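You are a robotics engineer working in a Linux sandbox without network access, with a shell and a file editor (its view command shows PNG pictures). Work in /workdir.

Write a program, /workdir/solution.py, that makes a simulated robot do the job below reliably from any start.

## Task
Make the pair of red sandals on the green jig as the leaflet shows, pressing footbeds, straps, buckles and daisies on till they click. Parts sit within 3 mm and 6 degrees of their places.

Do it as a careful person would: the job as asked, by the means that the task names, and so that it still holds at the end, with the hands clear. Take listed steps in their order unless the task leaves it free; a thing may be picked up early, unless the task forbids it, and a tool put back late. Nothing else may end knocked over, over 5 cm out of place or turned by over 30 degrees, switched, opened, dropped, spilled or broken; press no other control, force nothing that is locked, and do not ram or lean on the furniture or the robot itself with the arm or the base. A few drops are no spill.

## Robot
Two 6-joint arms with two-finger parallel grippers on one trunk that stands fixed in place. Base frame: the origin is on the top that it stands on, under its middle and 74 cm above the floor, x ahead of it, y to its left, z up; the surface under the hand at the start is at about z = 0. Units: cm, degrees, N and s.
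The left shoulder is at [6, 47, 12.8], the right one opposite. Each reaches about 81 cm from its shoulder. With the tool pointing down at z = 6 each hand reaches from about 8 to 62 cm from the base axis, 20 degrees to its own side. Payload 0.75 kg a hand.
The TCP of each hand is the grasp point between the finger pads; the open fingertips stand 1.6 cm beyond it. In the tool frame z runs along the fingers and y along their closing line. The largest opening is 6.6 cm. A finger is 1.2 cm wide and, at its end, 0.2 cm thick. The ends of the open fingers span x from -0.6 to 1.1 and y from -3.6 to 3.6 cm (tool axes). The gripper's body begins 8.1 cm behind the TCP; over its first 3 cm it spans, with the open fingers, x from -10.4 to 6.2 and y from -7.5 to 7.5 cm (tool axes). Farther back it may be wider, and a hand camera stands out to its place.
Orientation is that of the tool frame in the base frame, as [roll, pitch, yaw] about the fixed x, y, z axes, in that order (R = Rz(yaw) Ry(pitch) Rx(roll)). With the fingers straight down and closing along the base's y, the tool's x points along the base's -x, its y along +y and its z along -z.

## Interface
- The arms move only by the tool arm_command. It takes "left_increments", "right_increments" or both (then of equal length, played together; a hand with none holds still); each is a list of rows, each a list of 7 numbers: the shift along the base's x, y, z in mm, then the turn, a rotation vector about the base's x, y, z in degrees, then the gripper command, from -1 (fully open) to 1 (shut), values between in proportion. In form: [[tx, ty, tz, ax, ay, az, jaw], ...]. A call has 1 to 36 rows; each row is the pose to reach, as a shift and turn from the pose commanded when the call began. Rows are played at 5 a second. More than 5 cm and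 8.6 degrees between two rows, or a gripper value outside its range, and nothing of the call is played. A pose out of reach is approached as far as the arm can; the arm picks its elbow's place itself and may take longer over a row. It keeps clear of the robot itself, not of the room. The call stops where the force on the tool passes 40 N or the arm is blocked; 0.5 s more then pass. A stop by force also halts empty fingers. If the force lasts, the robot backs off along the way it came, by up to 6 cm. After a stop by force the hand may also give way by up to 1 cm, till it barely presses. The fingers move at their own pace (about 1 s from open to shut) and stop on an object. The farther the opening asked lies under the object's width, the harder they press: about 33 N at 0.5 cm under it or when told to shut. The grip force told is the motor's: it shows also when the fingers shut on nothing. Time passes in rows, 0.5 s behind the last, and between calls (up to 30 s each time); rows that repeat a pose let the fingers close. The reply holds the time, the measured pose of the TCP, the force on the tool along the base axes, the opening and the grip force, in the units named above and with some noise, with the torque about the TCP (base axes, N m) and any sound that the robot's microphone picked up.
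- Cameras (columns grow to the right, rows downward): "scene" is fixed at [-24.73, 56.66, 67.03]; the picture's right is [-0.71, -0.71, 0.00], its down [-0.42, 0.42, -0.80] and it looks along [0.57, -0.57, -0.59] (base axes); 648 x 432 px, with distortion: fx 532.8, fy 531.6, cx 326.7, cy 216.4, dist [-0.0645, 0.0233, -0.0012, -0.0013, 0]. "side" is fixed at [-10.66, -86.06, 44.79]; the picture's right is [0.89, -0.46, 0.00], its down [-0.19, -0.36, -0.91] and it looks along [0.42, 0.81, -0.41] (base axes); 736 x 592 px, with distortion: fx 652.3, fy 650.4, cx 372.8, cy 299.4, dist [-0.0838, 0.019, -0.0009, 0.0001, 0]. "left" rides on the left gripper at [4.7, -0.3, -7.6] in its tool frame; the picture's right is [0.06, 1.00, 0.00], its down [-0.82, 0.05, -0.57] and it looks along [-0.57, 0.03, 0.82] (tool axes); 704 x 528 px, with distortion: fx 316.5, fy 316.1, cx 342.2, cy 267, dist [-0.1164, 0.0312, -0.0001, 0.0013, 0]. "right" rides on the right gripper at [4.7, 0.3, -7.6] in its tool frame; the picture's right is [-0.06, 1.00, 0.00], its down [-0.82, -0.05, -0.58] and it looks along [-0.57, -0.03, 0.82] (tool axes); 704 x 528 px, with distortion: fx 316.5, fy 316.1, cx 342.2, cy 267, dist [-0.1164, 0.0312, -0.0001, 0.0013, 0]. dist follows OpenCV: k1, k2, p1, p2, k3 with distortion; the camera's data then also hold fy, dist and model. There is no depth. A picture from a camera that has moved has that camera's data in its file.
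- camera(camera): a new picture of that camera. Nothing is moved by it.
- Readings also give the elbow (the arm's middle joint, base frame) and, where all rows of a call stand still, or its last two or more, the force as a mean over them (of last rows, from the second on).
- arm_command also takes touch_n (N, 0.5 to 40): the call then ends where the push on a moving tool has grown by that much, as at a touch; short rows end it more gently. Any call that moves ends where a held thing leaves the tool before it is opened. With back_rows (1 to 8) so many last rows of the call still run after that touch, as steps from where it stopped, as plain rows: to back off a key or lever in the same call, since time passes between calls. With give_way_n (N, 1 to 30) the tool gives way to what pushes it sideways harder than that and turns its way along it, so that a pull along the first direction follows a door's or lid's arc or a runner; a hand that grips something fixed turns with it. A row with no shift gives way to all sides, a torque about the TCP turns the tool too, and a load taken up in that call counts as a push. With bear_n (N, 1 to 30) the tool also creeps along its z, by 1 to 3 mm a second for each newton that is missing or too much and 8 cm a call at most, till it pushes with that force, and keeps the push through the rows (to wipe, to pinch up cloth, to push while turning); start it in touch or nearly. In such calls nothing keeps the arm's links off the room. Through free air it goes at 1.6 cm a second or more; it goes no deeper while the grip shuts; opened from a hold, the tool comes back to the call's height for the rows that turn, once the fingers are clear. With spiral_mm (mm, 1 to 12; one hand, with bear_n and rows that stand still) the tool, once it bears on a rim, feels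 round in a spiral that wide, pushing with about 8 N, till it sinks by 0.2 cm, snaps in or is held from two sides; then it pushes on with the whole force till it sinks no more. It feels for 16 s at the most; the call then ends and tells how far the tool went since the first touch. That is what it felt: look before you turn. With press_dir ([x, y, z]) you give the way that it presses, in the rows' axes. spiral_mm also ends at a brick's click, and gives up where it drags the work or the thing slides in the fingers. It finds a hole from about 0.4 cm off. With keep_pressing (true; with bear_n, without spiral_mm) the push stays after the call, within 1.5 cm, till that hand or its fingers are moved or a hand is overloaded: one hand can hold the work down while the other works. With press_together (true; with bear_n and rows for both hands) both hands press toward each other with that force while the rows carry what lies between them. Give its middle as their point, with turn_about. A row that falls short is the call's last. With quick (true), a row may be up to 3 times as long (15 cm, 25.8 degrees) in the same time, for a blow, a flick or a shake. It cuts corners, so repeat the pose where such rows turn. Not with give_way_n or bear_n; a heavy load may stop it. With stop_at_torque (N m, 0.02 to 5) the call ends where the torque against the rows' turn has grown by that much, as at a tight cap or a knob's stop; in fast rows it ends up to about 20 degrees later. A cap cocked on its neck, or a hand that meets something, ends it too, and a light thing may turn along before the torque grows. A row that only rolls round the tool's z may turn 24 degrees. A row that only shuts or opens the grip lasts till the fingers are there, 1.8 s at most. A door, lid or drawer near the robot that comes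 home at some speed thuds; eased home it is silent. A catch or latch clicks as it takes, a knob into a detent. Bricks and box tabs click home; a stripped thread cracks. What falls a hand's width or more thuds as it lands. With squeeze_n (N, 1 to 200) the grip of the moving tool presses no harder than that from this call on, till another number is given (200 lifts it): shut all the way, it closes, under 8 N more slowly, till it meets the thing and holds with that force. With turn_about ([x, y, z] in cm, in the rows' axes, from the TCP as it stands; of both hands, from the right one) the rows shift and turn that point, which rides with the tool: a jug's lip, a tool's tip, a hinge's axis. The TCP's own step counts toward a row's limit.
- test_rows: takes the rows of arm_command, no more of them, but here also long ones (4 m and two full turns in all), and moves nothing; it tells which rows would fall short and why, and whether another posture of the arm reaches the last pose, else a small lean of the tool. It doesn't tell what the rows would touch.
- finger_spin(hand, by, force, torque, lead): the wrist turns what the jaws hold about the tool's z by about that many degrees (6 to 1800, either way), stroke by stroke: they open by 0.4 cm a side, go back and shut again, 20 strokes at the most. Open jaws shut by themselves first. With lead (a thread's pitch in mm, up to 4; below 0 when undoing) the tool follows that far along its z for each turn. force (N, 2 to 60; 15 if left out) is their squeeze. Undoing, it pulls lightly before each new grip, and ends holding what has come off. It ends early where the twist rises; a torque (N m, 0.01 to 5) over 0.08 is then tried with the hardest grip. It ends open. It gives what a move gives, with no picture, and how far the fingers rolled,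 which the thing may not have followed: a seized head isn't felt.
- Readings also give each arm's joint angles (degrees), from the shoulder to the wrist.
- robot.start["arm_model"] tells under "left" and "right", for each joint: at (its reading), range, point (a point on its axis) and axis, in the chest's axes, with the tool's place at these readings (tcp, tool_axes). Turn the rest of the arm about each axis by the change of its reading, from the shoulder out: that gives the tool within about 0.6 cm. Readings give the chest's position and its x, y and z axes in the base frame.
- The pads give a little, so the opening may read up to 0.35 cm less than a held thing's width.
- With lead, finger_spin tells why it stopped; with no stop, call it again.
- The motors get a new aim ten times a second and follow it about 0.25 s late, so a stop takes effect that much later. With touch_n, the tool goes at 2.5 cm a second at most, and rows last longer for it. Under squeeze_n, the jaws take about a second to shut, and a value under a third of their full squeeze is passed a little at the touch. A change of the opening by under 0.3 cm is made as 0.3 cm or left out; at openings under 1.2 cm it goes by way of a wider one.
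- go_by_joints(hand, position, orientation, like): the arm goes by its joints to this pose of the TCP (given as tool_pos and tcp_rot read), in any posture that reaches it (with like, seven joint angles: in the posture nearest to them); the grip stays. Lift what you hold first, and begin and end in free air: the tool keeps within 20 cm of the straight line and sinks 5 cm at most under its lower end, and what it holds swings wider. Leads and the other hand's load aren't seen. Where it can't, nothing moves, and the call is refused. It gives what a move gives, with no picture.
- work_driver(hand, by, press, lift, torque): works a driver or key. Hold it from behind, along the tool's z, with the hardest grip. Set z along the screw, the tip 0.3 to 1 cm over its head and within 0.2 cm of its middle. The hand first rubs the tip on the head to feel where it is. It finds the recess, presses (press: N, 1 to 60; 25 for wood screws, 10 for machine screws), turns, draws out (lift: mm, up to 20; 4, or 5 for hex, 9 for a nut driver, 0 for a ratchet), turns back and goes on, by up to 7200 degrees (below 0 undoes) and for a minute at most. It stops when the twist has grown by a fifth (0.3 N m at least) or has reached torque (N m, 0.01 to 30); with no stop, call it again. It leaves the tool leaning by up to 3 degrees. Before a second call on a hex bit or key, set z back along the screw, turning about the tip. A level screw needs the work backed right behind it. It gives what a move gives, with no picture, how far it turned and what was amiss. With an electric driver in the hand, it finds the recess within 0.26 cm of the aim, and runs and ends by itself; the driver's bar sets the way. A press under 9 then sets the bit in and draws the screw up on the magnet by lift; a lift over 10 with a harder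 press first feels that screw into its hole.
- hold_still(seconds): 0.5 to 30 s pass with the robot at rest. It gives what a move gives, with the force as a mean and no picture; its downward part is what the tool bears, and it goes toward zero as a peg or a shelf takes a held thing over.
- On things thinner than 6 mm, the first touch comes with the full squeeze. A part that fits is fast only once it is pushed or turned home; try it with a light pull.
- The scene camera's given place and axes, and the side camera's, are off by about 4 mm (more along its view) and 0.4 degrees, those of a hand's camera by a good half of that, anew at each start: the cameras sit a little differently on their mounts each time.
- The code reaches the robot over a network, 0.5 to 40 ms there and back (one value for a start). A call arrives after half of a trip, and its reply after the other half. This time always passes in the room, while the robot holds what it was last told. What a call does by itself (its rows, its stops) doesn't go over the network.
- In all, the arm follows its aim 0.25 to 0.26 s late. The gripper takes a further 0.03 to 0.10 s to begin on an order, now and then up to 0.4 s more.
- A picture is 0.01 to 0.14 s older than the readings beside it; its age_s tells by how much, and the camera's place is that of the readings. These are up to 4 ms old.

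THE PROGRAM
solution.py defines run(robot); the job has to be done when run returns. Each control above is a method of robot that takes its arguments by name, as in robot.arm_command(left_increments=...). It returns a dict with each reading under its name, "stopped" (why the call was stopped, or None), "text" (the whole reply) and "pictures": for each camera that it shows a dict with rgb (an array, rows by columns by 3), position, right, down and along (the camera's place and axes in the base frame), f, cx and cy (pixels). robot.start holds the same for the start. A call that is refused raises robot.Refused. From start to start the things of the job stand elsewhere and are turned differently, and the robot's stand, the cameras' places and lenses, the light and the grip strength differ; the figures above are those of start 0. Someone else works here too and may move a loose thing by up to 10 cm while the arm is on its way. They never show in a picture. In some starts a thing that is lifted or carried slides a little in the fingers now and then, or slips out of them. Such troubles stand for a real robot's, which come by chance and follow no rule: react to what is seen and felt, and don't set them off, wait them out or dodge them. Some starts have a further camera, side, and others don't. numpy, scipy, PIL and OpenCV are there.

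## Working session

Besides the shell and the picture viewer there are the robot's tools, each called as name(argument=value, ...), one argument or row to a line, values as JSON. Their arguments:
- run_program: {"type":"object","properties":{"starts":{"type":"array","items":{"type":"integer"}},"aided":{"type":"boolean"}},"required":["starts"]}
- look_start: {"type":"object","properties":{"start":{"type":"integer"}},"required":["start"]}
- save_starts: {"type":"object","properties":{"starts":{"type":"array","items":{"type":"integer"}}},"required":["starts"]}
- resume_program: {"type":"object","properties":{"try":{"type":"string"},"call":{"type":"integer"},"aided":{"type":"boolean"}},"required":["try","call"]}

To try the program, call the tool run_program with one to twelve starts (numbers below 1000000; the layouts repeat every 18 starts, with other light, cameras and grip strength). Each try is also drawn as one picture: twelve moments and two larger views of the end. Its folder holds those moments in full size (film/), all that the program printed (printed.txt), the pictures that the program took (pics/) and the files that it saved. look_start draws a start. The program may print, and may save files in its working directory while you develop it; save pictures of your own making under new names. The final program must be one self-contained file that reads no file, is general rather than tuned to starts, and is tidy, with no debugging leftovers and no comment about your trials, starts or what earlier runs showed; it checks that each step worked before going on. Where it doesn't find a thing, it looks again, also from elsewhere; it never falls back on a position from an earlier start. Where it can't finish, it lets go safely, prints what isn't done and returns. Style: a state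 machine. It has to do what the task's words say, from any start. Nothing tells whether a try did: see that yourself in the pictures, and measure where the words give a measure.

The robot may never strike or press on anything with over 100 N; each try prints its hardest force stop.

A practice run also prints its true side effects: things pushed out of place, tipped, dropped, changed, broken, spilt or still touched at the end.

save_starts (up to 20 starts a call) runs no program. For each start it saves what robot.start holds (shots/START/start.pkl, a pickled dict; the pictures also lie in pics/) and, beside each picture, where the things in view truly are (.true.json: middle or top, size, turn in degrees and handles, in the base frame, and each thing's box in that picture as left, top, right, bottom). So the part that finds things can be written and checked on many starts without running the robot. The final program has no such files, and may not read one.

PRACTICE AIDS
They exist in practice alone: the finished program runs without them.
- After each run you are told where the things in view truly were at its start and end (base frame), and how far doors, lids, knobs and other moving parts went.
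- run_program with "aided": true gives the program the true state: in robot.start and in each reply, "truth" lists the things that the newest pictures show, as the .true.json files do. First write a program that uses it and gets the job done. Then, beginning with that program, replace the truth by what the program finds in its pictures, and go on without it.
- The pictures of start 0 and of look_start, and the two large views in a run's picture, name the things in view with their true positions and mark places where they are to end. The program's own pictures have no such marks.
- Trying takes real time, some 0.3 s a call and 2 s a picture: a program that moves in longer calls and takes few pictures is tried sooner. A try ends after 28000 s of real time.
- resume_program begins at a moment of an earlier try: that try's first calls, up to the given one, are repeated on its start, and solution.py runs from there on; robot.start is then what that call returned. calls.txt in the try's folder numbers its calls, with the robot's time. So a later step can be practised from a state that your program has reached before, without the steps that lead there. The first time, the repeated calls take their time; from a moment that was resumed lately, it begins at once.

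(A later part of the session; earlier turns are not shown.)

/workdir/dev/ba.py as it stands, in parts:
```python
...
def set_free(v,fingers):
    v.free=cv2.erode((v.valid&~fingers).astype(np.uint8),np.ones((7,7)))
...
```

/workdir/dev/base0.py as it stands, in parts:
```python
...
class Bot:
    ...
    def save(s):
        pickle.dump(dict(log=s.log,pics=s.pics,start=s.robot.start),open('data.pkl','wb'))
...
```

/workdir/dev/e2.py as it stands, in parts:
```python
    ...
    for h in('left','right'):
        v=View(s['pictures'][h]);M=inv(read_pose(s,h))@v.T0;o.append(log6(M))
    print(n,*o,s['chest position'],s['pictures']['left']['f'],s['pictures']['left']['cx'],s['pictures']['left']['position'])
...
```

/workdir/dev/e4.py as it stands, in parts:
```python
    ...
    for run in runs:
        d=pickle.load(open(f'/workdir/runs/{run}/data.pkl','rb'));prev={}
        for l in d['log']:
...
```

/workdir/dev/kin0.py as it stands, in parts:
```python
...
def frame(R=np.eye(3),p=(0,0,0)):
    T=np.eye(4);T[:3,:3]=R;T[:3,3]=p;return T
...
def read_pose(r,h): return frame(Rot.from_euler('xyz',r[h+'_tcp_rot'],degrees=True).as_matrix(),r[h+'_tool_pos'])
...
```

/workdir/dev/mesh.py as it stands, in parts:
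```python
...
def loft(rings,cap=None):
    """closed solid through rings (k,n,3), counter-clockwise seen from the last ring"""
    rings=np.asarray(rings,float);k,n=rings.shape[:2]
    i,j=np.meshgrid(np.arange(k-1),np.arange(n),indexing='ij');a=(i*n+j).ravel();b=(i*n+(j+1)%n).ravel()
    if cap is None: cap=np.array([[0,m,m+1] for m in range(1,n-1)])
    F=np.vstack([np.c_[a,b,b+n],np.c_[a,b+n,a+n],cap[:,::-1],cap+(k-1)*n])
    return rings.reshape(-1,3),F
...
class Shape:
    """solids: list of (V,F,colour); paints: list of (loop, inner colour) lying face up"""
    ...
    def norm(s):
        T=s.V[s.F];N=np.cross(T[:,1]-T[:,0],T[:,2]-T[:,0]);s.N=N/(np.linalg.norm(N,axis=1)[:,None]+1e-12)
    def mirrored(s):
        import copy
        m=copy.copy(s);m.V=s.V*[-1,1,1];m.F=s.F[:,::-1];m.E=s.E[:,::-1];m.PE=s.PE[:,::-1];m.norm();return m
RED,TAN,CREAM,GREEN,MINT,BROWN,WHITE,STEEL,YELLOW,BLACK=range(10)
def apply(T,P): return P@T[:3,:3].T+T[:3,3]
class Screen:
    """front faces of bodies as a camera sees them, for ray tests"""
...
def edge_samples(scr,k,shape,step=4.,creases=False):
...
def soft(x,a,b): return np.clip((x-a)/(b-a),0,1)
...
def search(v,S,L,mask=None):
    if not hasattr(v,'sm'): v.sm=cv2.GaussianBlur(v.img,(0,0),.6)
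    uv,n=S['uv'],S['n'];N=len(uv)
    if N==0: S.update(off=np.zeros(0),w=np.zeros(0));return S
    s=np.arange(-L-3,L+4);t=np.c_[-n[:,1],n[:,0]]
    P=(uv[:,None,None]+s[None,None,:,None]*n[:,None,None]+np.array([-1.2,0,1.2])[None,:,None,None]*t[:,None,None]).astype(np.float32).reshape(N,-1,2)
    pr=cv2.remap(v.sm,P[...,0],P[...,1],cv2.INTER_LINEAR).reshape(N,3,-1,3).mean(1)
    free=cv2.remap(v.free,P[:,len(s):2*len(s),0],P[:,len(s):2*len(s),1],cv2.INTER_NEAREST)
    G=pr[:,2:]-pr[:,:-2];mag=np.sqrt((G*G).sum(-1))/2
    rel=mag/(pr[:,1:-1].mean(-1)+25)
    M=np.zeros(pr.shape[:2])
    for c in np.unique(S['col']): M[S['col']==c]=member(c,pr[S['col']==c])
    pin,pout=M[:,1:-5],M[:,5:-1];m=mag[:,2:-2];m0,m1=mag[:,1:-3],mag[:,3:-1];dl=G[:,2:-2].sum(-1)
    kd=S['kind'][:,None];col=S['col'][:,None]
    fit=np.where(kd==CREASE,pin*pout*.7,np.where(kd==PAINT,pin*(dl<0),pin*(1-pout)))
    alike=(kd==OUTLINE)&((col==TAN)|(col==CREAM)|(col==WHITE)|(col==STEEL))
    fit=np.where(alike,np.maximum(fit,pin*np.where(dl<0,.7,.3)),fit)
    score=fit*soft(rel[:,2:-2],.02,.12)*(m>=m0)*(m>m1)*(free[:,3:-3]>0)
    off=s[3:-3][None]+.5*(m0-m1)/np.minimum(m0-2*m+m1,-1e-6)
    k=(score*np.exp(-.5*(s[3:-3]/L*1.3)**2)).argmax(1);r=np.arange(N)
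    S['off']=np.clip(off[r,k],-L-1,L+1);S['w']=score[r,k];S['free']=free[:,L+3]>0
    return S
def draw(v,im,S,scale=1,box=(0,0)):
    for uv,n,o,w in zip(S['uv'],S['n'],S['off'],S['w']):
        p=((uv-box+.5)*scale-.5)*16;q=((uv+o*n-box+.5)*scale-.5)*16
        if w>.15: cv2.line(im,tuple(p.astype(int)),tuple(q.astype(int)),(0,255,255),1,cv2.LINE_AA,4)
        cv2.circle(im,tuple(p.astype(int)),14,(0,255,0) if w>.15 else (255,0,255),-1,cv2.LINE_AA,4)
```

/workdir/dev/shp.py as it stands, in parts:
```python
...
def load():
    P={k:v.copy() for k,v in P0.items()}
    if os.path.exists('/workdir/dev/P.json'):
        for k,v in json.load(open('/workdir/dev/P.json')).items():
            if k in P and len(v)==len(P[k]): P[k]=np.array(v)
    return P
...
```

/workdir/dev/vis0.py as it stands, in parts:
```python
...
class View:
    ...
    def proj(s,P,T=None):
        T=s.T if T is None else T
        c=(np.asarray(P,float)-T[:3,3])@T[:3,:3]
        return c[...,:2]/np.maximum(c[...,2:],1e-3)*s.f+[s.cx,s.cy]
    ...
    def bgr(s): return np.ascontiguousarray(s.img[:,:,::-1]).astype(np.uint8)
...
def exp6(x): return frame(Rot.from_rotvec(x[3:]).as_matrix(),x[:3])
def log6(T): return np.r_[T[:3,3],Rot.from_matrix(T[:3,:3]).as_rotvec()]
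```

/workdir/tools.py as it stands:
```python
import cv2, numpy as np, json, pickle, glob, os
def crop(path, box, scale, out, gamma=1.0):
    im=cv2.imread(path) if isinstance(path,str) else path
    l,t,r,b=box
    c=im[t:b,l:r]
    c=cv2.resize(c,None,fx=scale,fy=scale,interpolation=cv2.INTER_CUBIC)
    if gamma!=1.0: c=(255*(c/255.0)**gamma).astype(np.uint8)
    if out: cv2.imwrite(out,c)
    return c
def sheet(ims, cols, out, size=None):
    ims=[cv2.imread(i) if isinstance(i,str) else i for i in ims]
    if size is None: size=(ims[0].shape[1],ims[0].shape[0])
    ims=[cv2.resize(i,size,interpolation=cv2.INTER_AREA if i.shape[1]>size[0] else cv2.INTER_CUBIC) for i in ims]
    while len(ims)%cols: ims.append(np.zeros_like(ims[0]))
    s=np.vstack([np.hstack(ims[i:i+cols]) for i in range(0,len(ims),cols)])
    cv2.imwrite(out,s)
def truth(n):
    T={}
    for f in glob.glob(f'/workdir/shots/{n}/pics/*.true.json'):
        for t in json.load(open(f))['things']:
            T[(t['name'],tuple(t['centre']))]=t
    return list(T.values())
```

run_program(
  starts=[0,2],
)

```text
start 0: the program ran to its end; ended at 322 s after 189 calls; force stops 0; side effects: none; picture: runs/007_start0/film.png
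truly, at the start (base frame, cm): sandal jig middle [35.5, -5.0, 1.3], turned -90.0 degrees; left child outsole middle [40.2, 14.0, 2.3], turned -90.0 degrees; right child outsole middle [40.2, -24.0, 2.3], turned -90.0 degrees; left child footbed middle [42.2, 24.4, 2.4], turned -78.0 degrees; heel strap middle [25.3, 15.4, 3.1], turned 5.0 degrees; left instep strap middle [27.1, 23.7, 1.9], turned 22.0 degrees; buckle middle [23.2, 10.1, 1.2], turned -27.0 degrees; left toe strap middle [28.6, 35.8, 1.3], turned -175.0 degrees; daisy button middle [40.9, 34.6, 1.3], turned -117.0 degrees; right child footbed middle [40.2, -33.7, 2.4], turned -90.0 degrees; heel strap middle [26.7, -24.7, 3.1], turned 87.0 degrees; right instep strap middle [25.0, -33.0, 1.9], turned 18.0 degrees; buckle middle [45.9, -42.1, 1.2], turned -173.0 degrees; right toe strap middle [21.4, -43.9, 1.3], turned -116.0 degrees; daisy button middle [34.8, -43.0, 1.3], turned 73.0 degrees; right sandal board middle [36.0, -32.5, 0.8], turned -90.0 degrees
truly, at the end (base frame, cm): sandal jig middle [35.5, -5.0, 1.3], turned -90.0 degrees; left child outsole middle [40.2, 14.0, 2.3], turned -90.0 degrees; right child outsole middle [40.2, -24.0, 2.3], turned -90.0 degrees; left child footbed middle [42.2, 24.4, 2.4], turned -78.0 degrees; heel strap middle [25.3, 15.4, 3.1], turned 5.0 degrees; left instep strap middle [27.1, 23.7, 1.9], turned 22.0 degrees; buckle middle [23.2, 10.1, 1.2], turned -27.0 degrees; left toe strap middle [28.6, 35.8, 1.3], turned -175.0 degrees; daisy button middle [40.9, 34.6, 1.3], turned -117.0 degrees; right child footbed middle [40.2, -33.7, 2.4], turned -90.0 degrees; heel strap middle [26.7, -24.7, 3.1], turned 87.0 degrees; right instep strap middle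 [25.0, -33.0, 1.9], turned 18.0 degrees; buckle middle [45.9, -42.1, 1.2], turned -173.0 degrees; right toe strap middle [21.4, -43.9, 1.3], turned -116.0 degrees; daisy button middle [34.8, -43.0, 1.3], turned 73.0 degrees; left sandal board middle [36.0, 22.5, 0.8], turned -90.0 degrees
 on the tool changed by as much as was asked; the commanded pose now lies on the row's line, as far along as the tool got
260.3 [16.93, 10.21, 1.55] [0.08, 1.26, -1.05] [-0.32, -0.01, 0.04]
262.4 [16.93, 10.21, 1.55] [-0.02, 1.12, -0.85] [-0.29, 0.01, 0.08]
275.8 [16.6, 10.4, 5.08] [0.32, -0.82, -5.48]
t: 281.5
left_tool_pos: [16.99, 10.04, 1.55]
left_tcp_rot: [179.5, -0.2, 179.9]
left_wrist_force: [0.6, -1.1, -0.4]
left_ft_torque: [-0.27, -0.17, -0.05]
left_opening: 0.0
left_gripper_force: 24.1
left_joint angles: [73.4, 17.6, 0.0, 109.4, 0.1, 53.5, 73.2]
left_elbow: [10.19, 32.79, 39.61]
right_tool_pos: [25.04, -29.97, 24.51]
right_tcp_rot: [-179.1, -0.6, -179.9]
right_wrist_force: [-2.1, -1.6, -1.6]
right_ft_torque: [0.09, -0.13, -0.01]
right_opening: 6.61
right_gripper_force: 0.1
right_joint angles: [42.0, -18.9, 0.0, 106.2, -0.2, 93.7, 41.8]
right_elbow: [2.97, -49.69, 43.09]
left joints allow a turn about the tool's z of: [240.0, -100.0]
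chest position: [-0.0, 0.02, 12.8]
chest axes: [[1.0, 0.0, 0.0], [0.0, 1.0, 0.0], [0.0, 0.0, 1.0]]
stopped in row 17 (left hand): the force on the tool changed by as much as was asked; the commanded pose now lies on the row's line, as far along as the tool got
283.5 [16.99, 10.05, 1.55] [0.43, -2.74, -0.98] [-0.22, -0.14, -0.04]
285.6 [16.99, 10.07, 1.55] [0.67, -3.39, -0.92] [-0.19, -0.13, -0.04]
299.0 [16.8, 10.59, 5.03] [0.83, -2.29, -5.41]
t: 304.8
left_tool_pos: [16.9, 10.28, 1.57]
left_tcp_rot: [179.4, -0.3, 179.9]
left_wrist_force: [-2.0, 4.0, -0.3]
left_ft_torque: [-0.34, -0.18, -0.03]
left_opening: 0.0
left_gripper_force: 23.8
left_joint angles: [73.4, 17.3, 0.0, 109.8, 0.2, 53.5, 73.1]
left_elbow: [10.21, 32.99, 39.7]
right_tool_pos: [25.04, -29.94, 24.55]
right_tcp_rot: [-179.1, -0.6, -179.9]
right_wrist_force: [-0.4, -0.3, 0.6]
right_ft_torque: [-0.01, -0.06, -0.01]
right_opening: 6.61
right_gripper_force: 0.1
right_joint angles: [42.0, -18.8, 0.0, 106.1, -0.2, 93.8, 41.8]
right_elbow: [2.97, -49.69, 43.09]
left joints allow a turn about the tool's z of: [250.0, -100.0]
chest position: [-0.0, 0.02, 12.8]
chest axes: [[1.0, 0.0, 0.0], [0.0, 1.0, 0.0], [0.0, 0.0, 1.0]]
stopped in row 18 (left hand): the force on the tool changed by as much as was asked; the commanded pose now lies on the row's line, as far along as the tool got
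306.9 [16.89, 10.3, 1.57] [0.16, -0.26, -0.8] [-0.15, -0.06, -0.02]
308.9 [16.89, 10.3, 1.57] [0.64, -1.14, -0.8] [-0.14, -0.06, 0.03]
322.4 [16.82, 10.46, 5.18] [0.74, -2.25, -5.66]

start 2: the program ran to its end; ended at 318 s after 189 calls; force stops 0; side effects: none; picture: runs/007_start2/film.png
truly, at the start (base frame, cm): sandal jig middle [30.4, 5.0, 1.3], turned -90.0 degrees; left child outsole middle [35.2, 24.0, 2.3], turned -90.0 degrees; right child outsole middle [35.2, -14.0, 2.3], turned -90.0 degrees; left child footbed middle [35.2, 33.7, 2.4], turned -90.0 degrees; heel strap middle [21.5, 23.7, 3.1], turned 107.0 degrees; left instep strap middle [20.6, 29.4, 1.9], turned -19.0 degrees; buckle middle [18.7, 37.8, 1.2], turned -94.0 degrees; left toe strap middle [22.0, 46.1, 1.3], turned -132.0 degrees; daisy button middle [33.2, 43.2, 1.3], turned 102.0 degrees; right child footbed middle [35.2, -23.7, 2.4], turned -90.0 degrees; heel strap middle [19.4, -12.1, 3.1], turned -171.0 degrees; right instep strap middle [21.9, -19.5, 1.9], turned 91.0 degrees; buckle middle [39.7, -35.3, 1.1], turned 56.0 degrees; right toe strap middle [0.4, -24.3, 0.8], turned -89.0 degrees; daisy button middle [44.0, -31.1, 1.3], turned -107.0 degrees; right sandal board middle [31.0, -22.5, 0.8], turned -90.0 degrees
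truly, at the end (base frame, cm): sandal jig middle [30.4, 5.0, 1.3], turned -90.0 degrees; left child outsole middle [35.2, 24.0, 2.3], turned -90.0 degrees; right child outsole middle [35.2, -14.0, 2.3], turned -90.0 degrees; left child footbed middle [35.2, 33.7, 2.4], turned -90.0 degrees; heel strap middle [21.5, 23.7, 3.1], turned 107.0 degrees; left instep strap middle [20.6, 29.4, 1.9], turned -19.0 degrees; buckle middle [18.7, 37.8, 1.2], turned -94.0 degrees; left toe strap middle [22.0, 46.1, 1.3], turned -132.0 degrees; daisy button middle [33.2, 43.2, 1.3], turned 102.0 degrees; right child footbed middle [35.2, -23.7, 2.4], turned -90.0 degrees; heel strap middle [19.4, -12.1, 3.1], turned -171.0 degrees; right instep strap middle [21.9, -19.5, 1.9], turned 91.0 degrees; buckle middle [39.7, -35.3, 1.1], turned 56.0 degrees; right toe strap middle [0.4, -24.3, 0.8], turned -89.0 degrees; daisy button middle [44.0, -31.1, 1.3], turned -107.0 degrees; right sandal board middle [31.0, -22.5, 0.8], turned -90.0 degrees
rce on the tool changed by as much as was asked; the commanded pose now lies on the row's line, as far along as the tool got
256.4 [16.97, 10.24, 1.68] [0.31, -1.01, -0.77] [-0.21, -0.08, -0.02]
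258.4 [16.97, 10.25, 1.68] [0.19, -0.92, -0.63] [-0.13, -0.09, -0.03]
271.8 [16.89, 10.42, 5.2] [0.76, -2.3, -5.39]
t: 277.3
left_tool_pos: [16.94, 10.28, 1.66]
left_tcp_rot: [179.1, -0.2, 179.9]
left_wrist_force: [-1.1, 2.1, 0.3]
left_ft_torque: [-0.08, -0.03, -0.03]
left_opening: 0.0
left_gripper_force: 25.9
left_joint angles: [73.4, 17.4, 0.0, 109.5, 0.0, 54.0, 73.2]
left_elbow: [10.22, 33.0, 39.59]
right_tool_pos: [25.08, -29.89, 24.52]
right_tcp_rot: [-179.5, -0.7, 179.9]
right_wrist_force: [-0.3, 0.4, -0.4]
right_ft_torque: [-0.03, 0.05, -0.02]
right_opening: 6.6
right_gripper_force: 0.0
right_joint angles: [41.9, -18.8, 0.0, 106.2, 0.1, 93.5, 41.9]
right_elbow: [2.99, -49.68, 43.09]
left joints allow a turn about the tool's z of: [240.0, -100.0]
chest position: [-0.0, -0.01, 12.81]
chest axes: [[1.0, 0.0, 0.0], [0.0, 1.0, 0.0], [0.0, 0.0, 1.0]]
stopped in row 16 (left hand): the force on the tool changed by as much as was asked; the commanded pose now lies on the row's line, as far along as the tool got
279.3 [16.94, 10.27, 1.66] [0.79, -2.88, 0.08] [0.12, -0.02, -0.05]
281.3 [16.94, 10.28, 1.66] [0.79, -2.79, 0.01] [0.09, -0.02, -0.07]
294.7 [16.87, 10.45, 5.11] [0.76, -2.21, -5.61]
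t: 300.4
left_tool_pos: [16.92, 10.29, 1.66]
left_tcp_rot: [179.2, -0.2, 179.7]
left_wrist_force: [-2.2, 7.0, -0.1]
left_ft_torque: [-0.3, -0.08, -0.01]
left_opening: 0.0
left_gripper_force: 25.8
left_joint angles: [73.4, 17.3, 0.0, 109.7, 0.0, 53.8, 73.1]
left_elbow: [10.2, 33.01, 39.69]
right_tool_pos: [25.09, -29.9, 24.53]
right_tcp_rot: [-179.5, -0.7, 179.9]
right_wrist_force: [-0.4, 0.9, 0.1]
right_ft_torque: [-0.03, -0.04, -0.04]
right_opening: 6.6
right_gripper_force: 0.0
right_joint angles: [41.8, -18.8, 0.0, 106.2, 0.1, 93.5, 41.9]
right_elbow: [2.99, -49.68, 43.09]
left joints allow a turn about the tool's z of: [240.0, -100.0]
chest position: [-0.0, -0.01, 12.81]
chest axes: [[1.0, 0.0, 0.0], [0.0, 1.0, 0.0], [0.0, 0.0, 1.0]]
stopped in row 17 (left hand): the force on the tool changed by as much as was asked; the commanded pose now lies on the row's line, as far along as the tool got
302.4 [16.93, 10.29, 1.67] [-0.19, 0.46, -0.65] [-0.08, -0.07, -0.03]
304.4 [16.93, 10.3, 1.66] [-0.16, -1.18, -0.54] [-0.08, -0.05, -0.02]
317.9 [16.87, 10.5, 5.11] [0.54, -2.4, -5.42]
```

```bash
cd /workdir; head -34 runs/007_start0/printed.txt; cat > dev/g1.py <<'EOF'
from vis0 import *
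from tools import *
d=pickle.load(open(f'/workdir/runs/007_start0/data.pkl','rb'))
print(len(d['pics']))
ims=[crop(View(p['pic']).bgr(),(30,22,734,550),1,None,.65) for p in d['pics']]
sheet([ims[i] for i in(0,2,5)]+ims[14:],5,'/workdir/tmp/a.png',(440,330))
EOF
cd dev; python g1.py
```

```text
15.1 [18.06, 15.01, 19.2] [178.6, -0.5, 179.9] [13.37 14.6  26.59] [ 0.5664  0.0527 -0.8224] None [2.9, -6.0, 0.5] [2.68, -6.55, 0.64] [0.17, 0.1, -0.02]
16.2 [18.06, 15.01, 19.2] [178.6, -0.5, 179.9] [13.37 14.61 26.59] [ 0.5665  0.0524 -0.8224] None [2.5, -6.5, 0.1] [2.65, -6.0, 0.82] [0.17, 0.16, 0.0]
17.3 [18.06, 15.02, 19.21] [178.6, -0.5, 179.9] [13.36 14.61 26.6 ] [ 0.5666  0.0522 -0.8223] None [2.1, -5.6, 1.1] [2.4, -5.91, 0.49] [0.14, 0.13, 0.02]
18.4 [18.05, 15.02, 19.21] [178.6, -0.5, 179.9] [13.36 14.62 26.6 ] [ 0.5668  0.052  -0.8222] None [2.4, -5.3, 0.4] [2.57, -5.52, 0.57] [0.13, 0.14, -0.02]
19.4 [18.05, 15.02, 19.22] [178.7, -0.5, 179.9] [13.36 14.62 26.61] [ 0.5669  0.0517 -0.8222] None [2.3, -6.0, -0.4] [2.44, -5.47, 0.27] [0.1, 0.1, -0.05]
20.5 [18.05, 15.03, 19.23] [178.7, -0.5, 179.9] [13.35 14.62 26.61] [ 0.567   0.0515 -0.8221] None [1.8, -4.7, 1.0] [2.36, -5.16, 0.42] [0.13, 0.08, -0.05]
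-1 22.5 6.61 0.0
-0.5 24.7 5.02 0.0
0 26.9 3.31 0.1
0.4 29.1 2.01 0.0
0.7 31.2 0.99 0.2
1 33.4 0.0 26.4
-1 36.2 6.61 0.0
-1 39.3 6.61 0.0
-0.5 41.7 5.02 0.1
0 43.9 3.31 0.0
0.4 46.1 2.01 0.0
0.7 48.3 0.99 0.0
1 50.5 0.0 25.8
-1 53.2 6.61 0.1
0 None False
no ik [22.36374504  1.87816516 40.363303  ]
90 None False
no ik [22.36374504  1.87816516 40.363303  ]
180 None False
no ik [22.36374504  1.87816516 40.363303  ]
-90 None False
no ik [22.36374504  1.87816516 40.363303  ]
45 None False
no ik [22.36374504  1.87816516 40.363303  ]
-135 None False
no ik [22.36374504  1.87816516 40.363303  ]
t: 258.3
left_tool_pos: [17.01, 10.13, 1.55]
20
```

View /workdir/tmp/a.png

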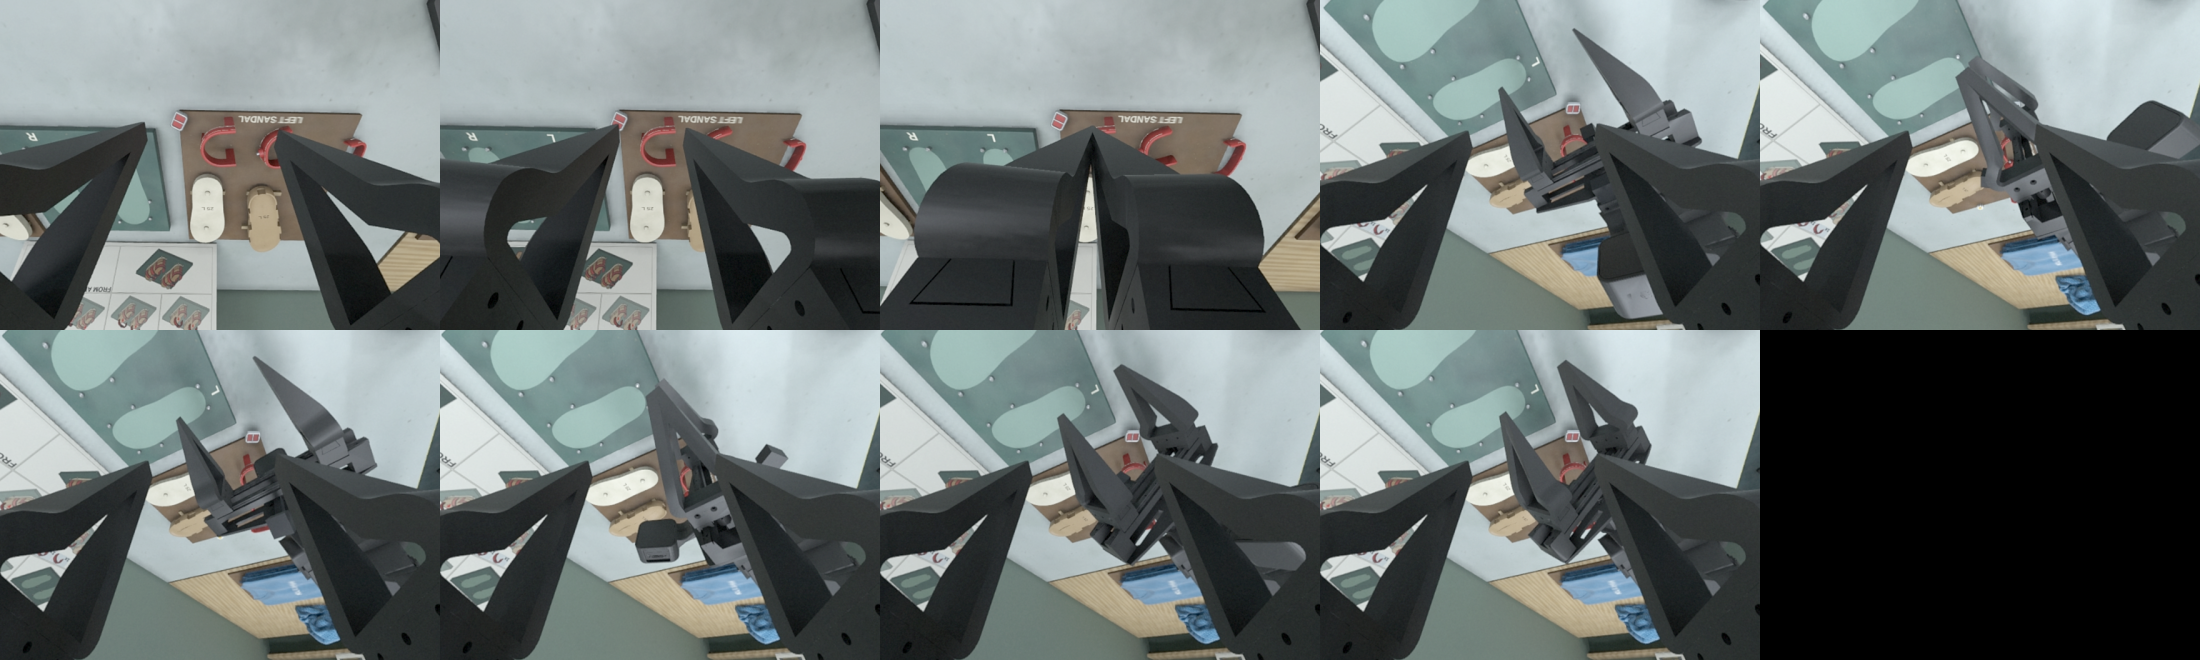

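```bash
cd /workdir/dev; cat > g2.py <<'EOF'
from vis0 import *
from tools import *
d=pickle.load(open(f'/workdir/runs/007_start0/data.pkl','rb'))
def grid(im,box,s,step=20):
    for u in range(box[0]//step*step+step,box[2],step):
        x=int((u-box[0]+.5)*s);cv2.line(im,(x,0),(x,8),(0,255,255),1);cv2.putText(im,str(u),(x-10,20),0,.35,(0,255,255),1)
    for v in range(box[1]//step*step+step,box[3],step):
        y=int((v-box[1]+.5)*s);cv2.line(im,(0,y),(8,y),(0,255,255),1);cv2.putText(im,str(v),(10,y+4),0,.35,(0,255,255),1)
    return im
ims=[]
for i in(14,16,15,17):
    p=d['pics'][i];v=View(p['pic']);box=(300,50,700,400);im=crop(v.bgr(),box,2,None,.6)
    T=read_pose(p['r'],'left')
    for z in(1.6,0,-2,-4,-6,-8.1):
        for P in([0,3.3,z],[0,-3.3,z]):
            u=(v.proj(T[:3,:3]@P+T[:3,3])-box[:2]+.5)*2;cv2.circle(im,tuple(u.astype(int)),3,(0,0,255),-1)
    ims.append(grid(im,box,2))
sheet(ims,2,'/workdir/tmp/a.png')
EOF
python g2.py
```

```text
(no output)
```

View /workdir/tmp/a.png

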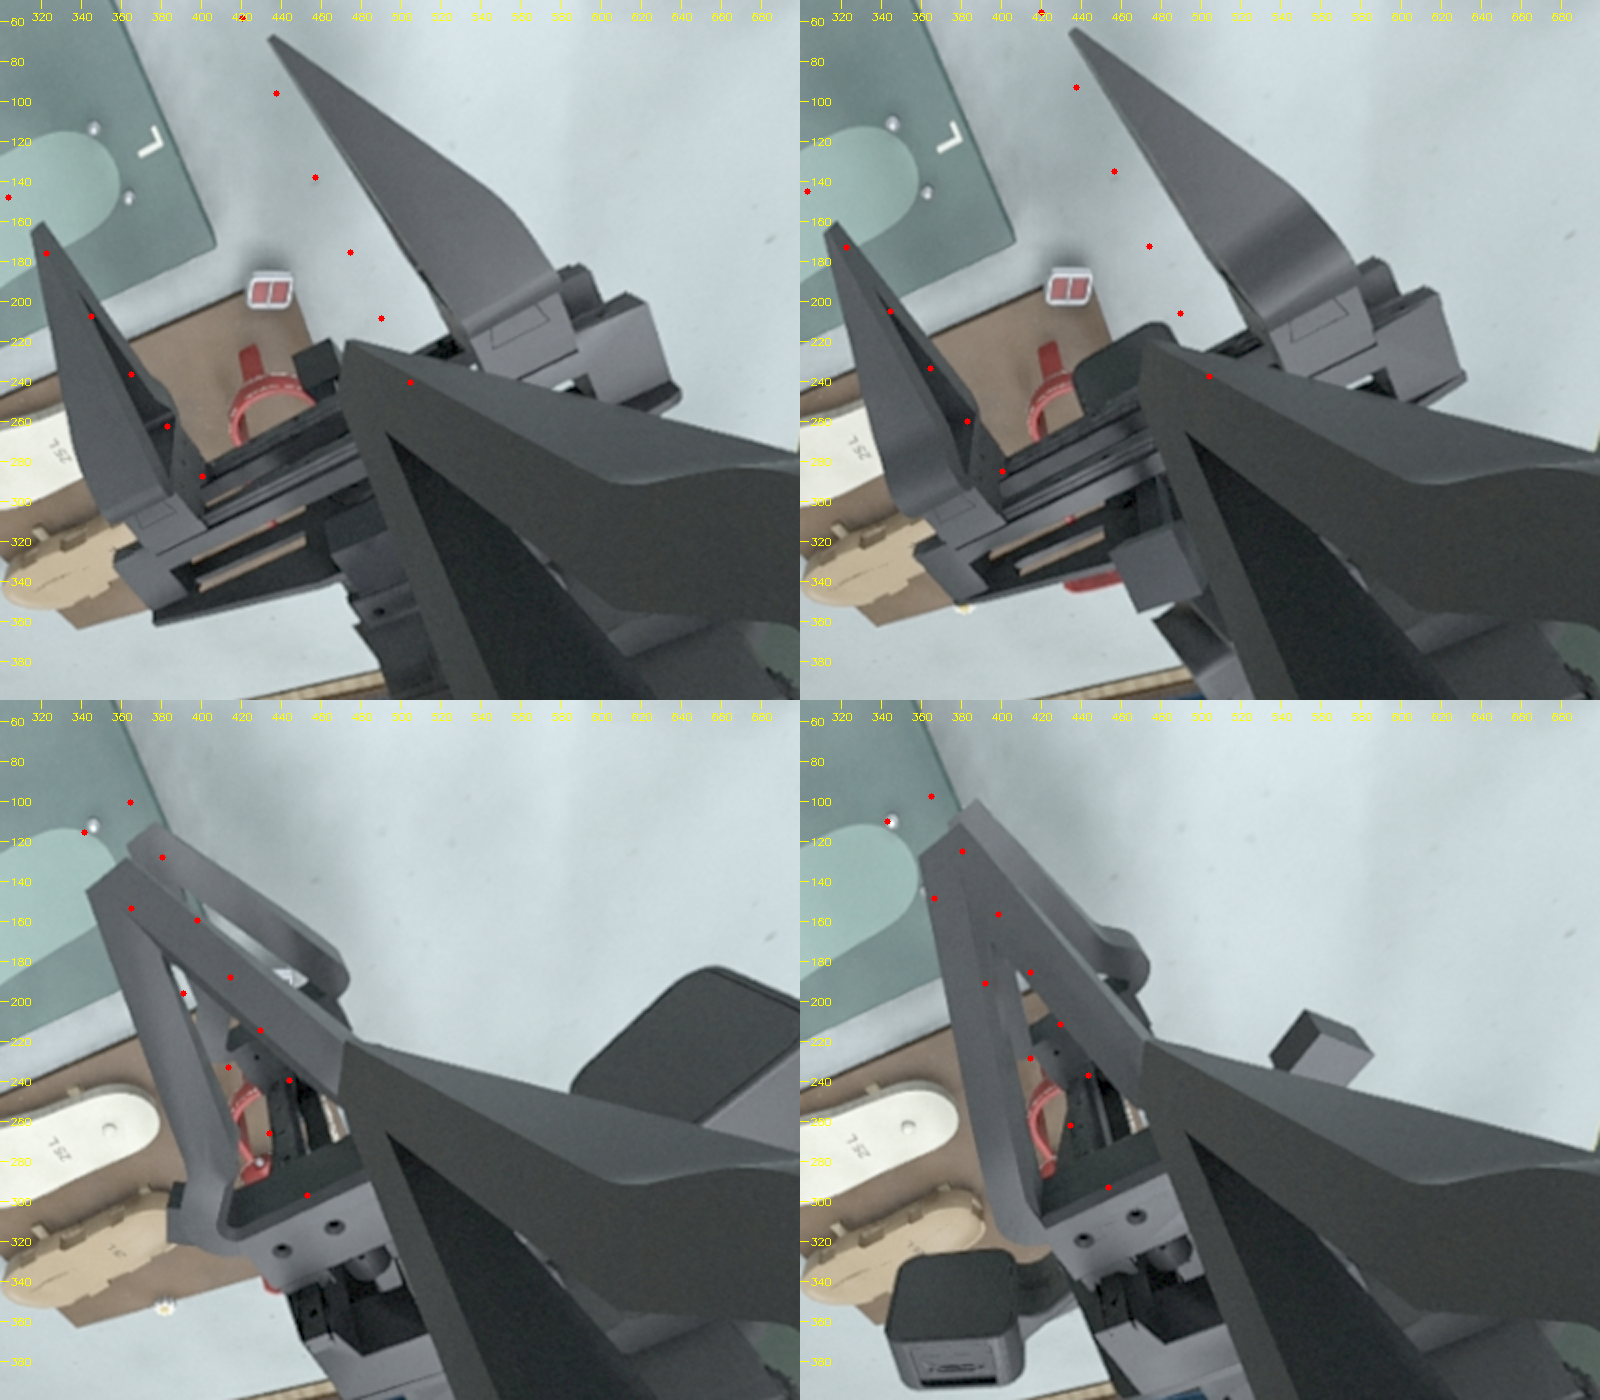

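```bash
cd /workdir/dev; python - <<'EOF'
s=open('mesh.py').read()
s=s.replace("    score=fit*soft(rel","    fit=np.where(col==BLACK,(dl>0)*soft(pr[:,1:-5].mean(-1),125,95),fit)\n    score=fit*soft(rel")
open('mesh.py','w').write(s)
EOF
cat > g3.py <<'EOF'
from ba import *
np.set_printoptions(precision=3,suppress=True,linewidth=220)
def finger(p,like=None):
    R=[]
    for z,(x0,x1,y0,y1) in zip((-3.2,1.6),p.reshape(2,4)): R.append([[x0,y0,z],[x1,y0,z],[x1,y1,z],[x0,y1,z]])
    return Shape([(*loft(R),BLACK)],(),like)
p0=np.array([-1.8,1.9,.25,1.9, -.2,1.0,0,.2]);F0=finger(p0)
V=[]
for k,run in enumerate(('007_start0','007_start2')):
    d=pickle.load(open(f'/workdir/runs/{run}/data.pkl','rb'))
    for i,p in enumerate(d['pics']):
        v=View(p['pic']);v.k=k;v.cross=i>=14;v.h_=p['cam'];r=p['r']
        tgt='left' if v.cross else v.h_
        v.o=r[tgt+'_opening'];v.tool=read_pose(r,tgt);v.slot=k*3+(2 if v.cross else int(v.h_=='right'))
        if not v.cross: v.T0=inv(read_pose(d['start'],tgt))@View(d['start']['pictures'][tgt]).T0;v.tool=np.eye(4);v.T0[:3,3]=[4.7,-.3 if tgt=='left' else .3,-7.6]
        m=np.zeros(v.valid.shape,bool)
        if v.cross: m[215:,:]=True;m[215:,300:460]=False
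        set_free(v,m)
        if v.cross or v.o>.5: V.append(v)
FLIP=np.diag([1,-1,1,1.])
def scene(x,v):
    f=finger(x[:8],F0);g=f.mirrored();g.V=g.V*[-1,-1,1];g.norm()
    o=v.o*(1+x[8])/2
    return v.T0@exp6(x[9+6*v.slot:15+6*v.slot]),[(f,v.tool@frame(p=[0,o,0])),(g,v.tool@frame(p=[0,-o,0]))]
x=np.r_[p0,0,np.zeros(36)];x0=x.copy()
for k in(0,1): x[9+6*(3*k+2):][:3]=[-.5,-.4,0] if k==0 else 0
sig=np.r_[[.3]*8,.02,np.tile(np.r_[[.15,.15,.25],[.004]*3,[.15,.15,.25],[.004]*3,[2]*3,[.1]*3],2)]
for L in(25,20,16,12,8,5,3,3,2):
    Ms=[]
    for v in V:
        v.T,B=scene(x,v);scr=Screen(v,B)
        for k in(0,1):
            S=search(v,edge_samples(scr,k,B[k][0],3.),L);ok=(S['w']>.2)&(S['P'][:,2]>-3.1)
            Ms.append((v,k,S['e'][ok],S['t'][ok],S['n'][ok],(S['uv']+S['off'][:,None]*S['n'])[ok]))
    def res(x):
        out=[]
        for v,k,e,t,n,uv in Ms:
            if k==0: T,B=scene(x,v)
            sh,Tb=B[k];P=apply(Tb,sh.V[e[:,0]]*(1-t)+sh.V[e[:,1]]*t);out.append(((v.proj(P,T)-uv)*n).sum(1))
        return np.concatenate(out)
    r=res(x);J=np.array([(res(x+np.eye(len(x))[i]*1e-4)-r)/1e-4 for i in range(len(x))]).T
    dx=np.zeros(len(x));c=max(L/4,.5)
    for it in range(4):
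        W=1/(1+((r+J@dx)/c)**2)/(c*3)**2;dx=-np.linalg.solve((J.T*W)@J+np.diag(sig**-2),J.T@(W*r)+(x-x0)/sig**2)
    x+=dx;print(L,len(r),np.median(np.abs(r)).round(2),x[:9])
print(x[9:].reshape(6,6))
ims=[]
for v in [V[0],V[3]]+[v for v in V if v.cross][::2]:
    v.T,B=scene(x,v);scr=Screen(v,B);box=(280,40,620,340) if v.cross else (200,190,540,490);im=crop(v.bgr(),box,1.5,None,.6)
    for k in(0,1): draw(v,im,search(v,edge_samples(scr,k,B[k][0],5.),3),1.5,np.array(box[:2]))
    ims.append(im)
sheet(ims,4,'/workdir/tmp/a.png')
EOF
python g3.py
```

```text
25 5949 4.14 [-1.884  1.794  0.458  2.177 -0.192  0.87  -0.004  0.136 -0.01 ]
20 6178 0.74 [-1.9    1.792  0.477  2.229 -0.172  0.843 -0.008  0.122 -0.012]
16 6228 0.21 [-1.903  1.772  0.479  2.309 -0.164  0.852 -0.01   0.107 -0.012]
12 6202 0.19 [-1.907  1.764  0.48   2.326 -0.16   0.846 -0.01   0.119 -0.013]
8 6137 0.15 [-1.916  1.765  0.484  2.324 -0.157  0.841 -0.01   0.13  -0.013]
5 6028 0.13 [-1.921  1.768  0.486  2.317 -0.155  0.839 -0.01   0.137 -0.013]
3 5916 0.12 [-1.922  1.77   0.487  2.313 -0.152  0.84  -0.01   0.142 -0.013]
3 5917 0.11 [-1.922  1.772  0.487  2.311 -0.151  0.84  -0.01   0.146 -0.013]
2 5843 0.11 [-1.919  1.773  0.487  2.311 -0.148  0.842 -0.009  0.147 -0.013]
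[[ 0.121 -0.128  0.132 -0.002  0.003  0.002]
 [ 0.066 -0.119 -0.272 -0.002  0.    -0.   ]
 [-0.864 -0.514  0.206  0.01  -0.01   0.048]
 [ 0.198  0.11   0.096  0.002  0.004  0.003]
 [ 0.003  0.137 -0.034  0.003 -0.002 -0.   ]
 [-0.186 -1.889 -4.647 -0.165 -0.026 -0.112]]
```

View /workdir/tmp/a.png

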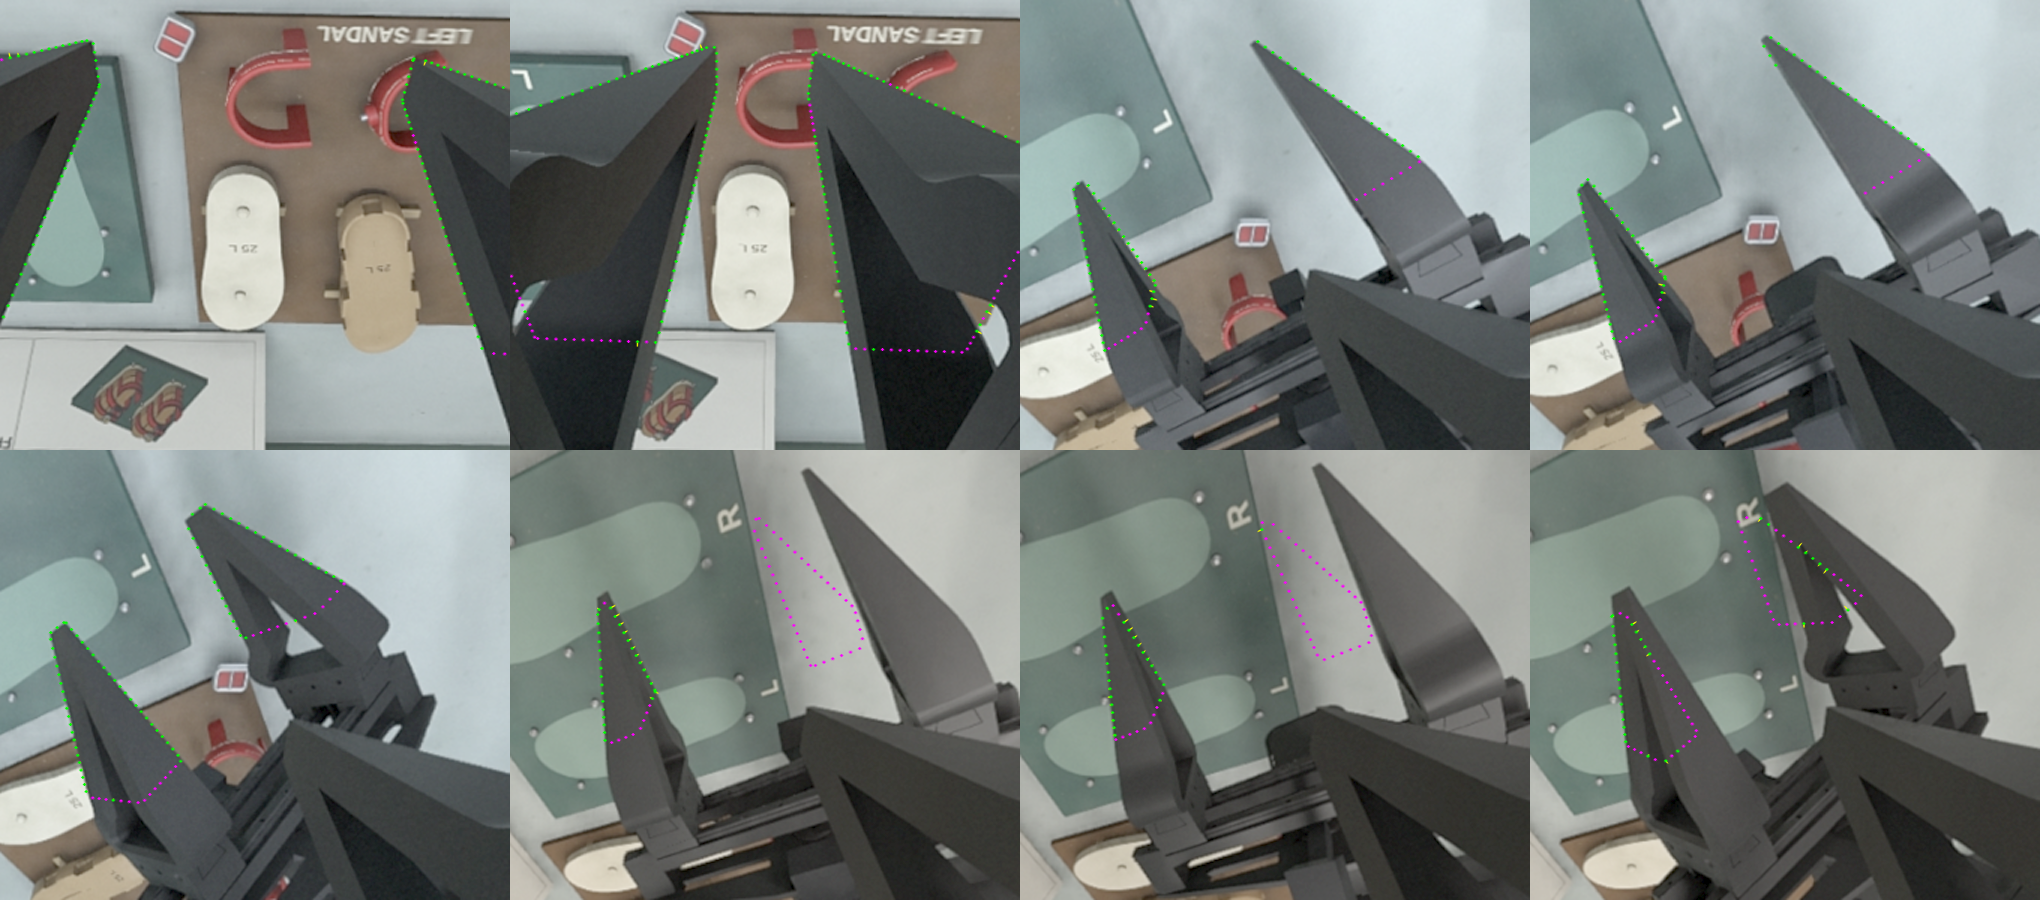

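```bash
cd /workdir/dev; python - <<'EOF'
s=open('g3.py').read()
s=s.replace("p0=np.array([-1.8,1.9,.25,1.9, -.2,1.0,0,.2])","p0=np.array([-1.92,1.77,.49,2.31, -.15,.84,0,.15])")
s=s.replace("if k==0 else 0","if k==0 else [-.9,.4,0]")
s=s[:s.index("ims=[]")]+'''
np.save('/workdir/tmp/finger.npy',x[:9])
out={'left':[],'right':[]}
for n in range(21):
  st=pickle.load(open(f'/workdir/shots/{n}/start.pkl','rb'))
  for h in out:
    v=View(st['pictures'][h]);v.tool=np.eye(4);v.T0=inv(read_pose(st,h))@v.T0;v.T0[:3,3]=[4.7,-.3 if h=='left' else .3,-7.6];v.slot=0;v.o=st[h+'_opening'];set_free(v,np.zeros(v.valid.shape,bool))
    y=np.r_[x[:9],np.zeros(6)];_,B=scene(y,v);v.T=v.T0.copy()
    bs=[]
    for L in(14,10,6,3,2):
        scr=Screen(v,B);Js=[];rs=[]
        for k in(0,1):
            S=search(v,edge_samples(scr,k,B[k][0],3.),L);ok=(S['w']>.2)&(S['P'][:,2]>-3.1)
            C=apply(inv(v.T)@B[k][1],S['P'][ok]);nn=S['n'][ok];g=v.f/C[:,2:]*np.c_[nn,-(nn*C[:,:2]).sum(1)/C[:,2]];Js.append(np.c_[-g,-np.cross(C,g)]);rs.append(S['off'][ok])
        J=np.vstack(Js);r=np.concatenate(rs);dx=np.zeros(6);c=max(L/4,.5);H0=np.repeat([.3,.01],3)**-2.
        for it in range(4):
            W=1/(1+((r-J@dx)/c)**2)/(c*3)**2;dx=np.linalg.solve((J.T*W)@J+np.diag(H0),J.T@(W*r)+H0*log6(inv(v.T)@v.T0))
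        v.T=v.T@exp6(dx)
    out[h].append(np.r_[log6(inv(v.T0)@v.T)*[1,1,1,57,57,57],np.median(abs(r)),len(r),log6(v.T)])
for h in out: A=np.array(out[h]);print(h,'\\n',A.mean(0),'\\n',A.std(0),A[:,6].max(),A[:,7].min())
'''
open('g3.py','w').write(s)
EOF
python g3.py
```

```text
25 6382 4.34 [-1.971  1.764  0.572  2.402 -0.12   0.837  0.006  0.216 -0.014]
20 6514 0.86 [-1.919  1.763  0.492  2.311 -0.164  0.827 -0.006  0.159 -0.012]
16 6459 0.21 [-1.91   1.754  0.478  2.314 -0.167  0.823 -0.01   0.15  -0.012]
12 6464 0.16 [-1.914  1.754  0.479  2.311 -0.165  0.822 -0.01   0.149 -0.012]
8 6435 0.15 [-1.922  1.756  0.482  2.304 -0.164  0.821 -0.009  0.146 -0.012]
5 6389 0.14 [-1.93   1.759  0.485  2.298 -0.162  0.823 -0.009  0.145 -0.012]
3 6329 0.13 [-1.935  1.76   0.486  2.294 -0.161  0.825 -0.009  0.144 -0.012]
3 6336 0.12 [-1.936  1.762  0.487  2.293 -0.161  0.826 -0.009  0.143 -0.012]
2 6285 0.12 [-1.937  1.759  0.487  2.295 -0.161  0.826 -0.009  0.143 -0.013]
[[ 0.12  -0.106  0.132 -0.001  0.003  0.002]
 [ 0.067 -0.095 -0.273 -0.001  0.    -0.   ]
 [-0.873 -0.527  0.26   0.011 -0.01   0.049]
 [ 0.197  0.133  0.097  0.003  0.004  0.003]
 [ 0.004  0.159 -0.033  0.004 -0.002 -0.   ]
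 [-1.439 -0.253  0.612 -0.016  0.009 -0.087]]
left 
 [ -0.022  -0.058   0.262   0.085   0.198   0.025   0.084 213.524   4.596  -0.316  -7.352  -0.491  -0.458   1.459] 
 [ 0.104  0.154  0.211  0.108  0.114  0.185  0.026 19.07   0.146  0.104  0.216  0.002  0.002  0.003] 0.158009871840477 149.0
right 
 [  0.003  -0.005   0.189   0.048  -0.125  -0.009   0.085 206.905   4.595   0.297  -7.443  -0.466  -0.499   1.575] 
 [ 0.103  0.116  0.241  0.129  0.096  0.146  0.018 37.649  0.153  0.102  0.219  0.002  0.002  0.002] 0.1307757943868637 77.0
```

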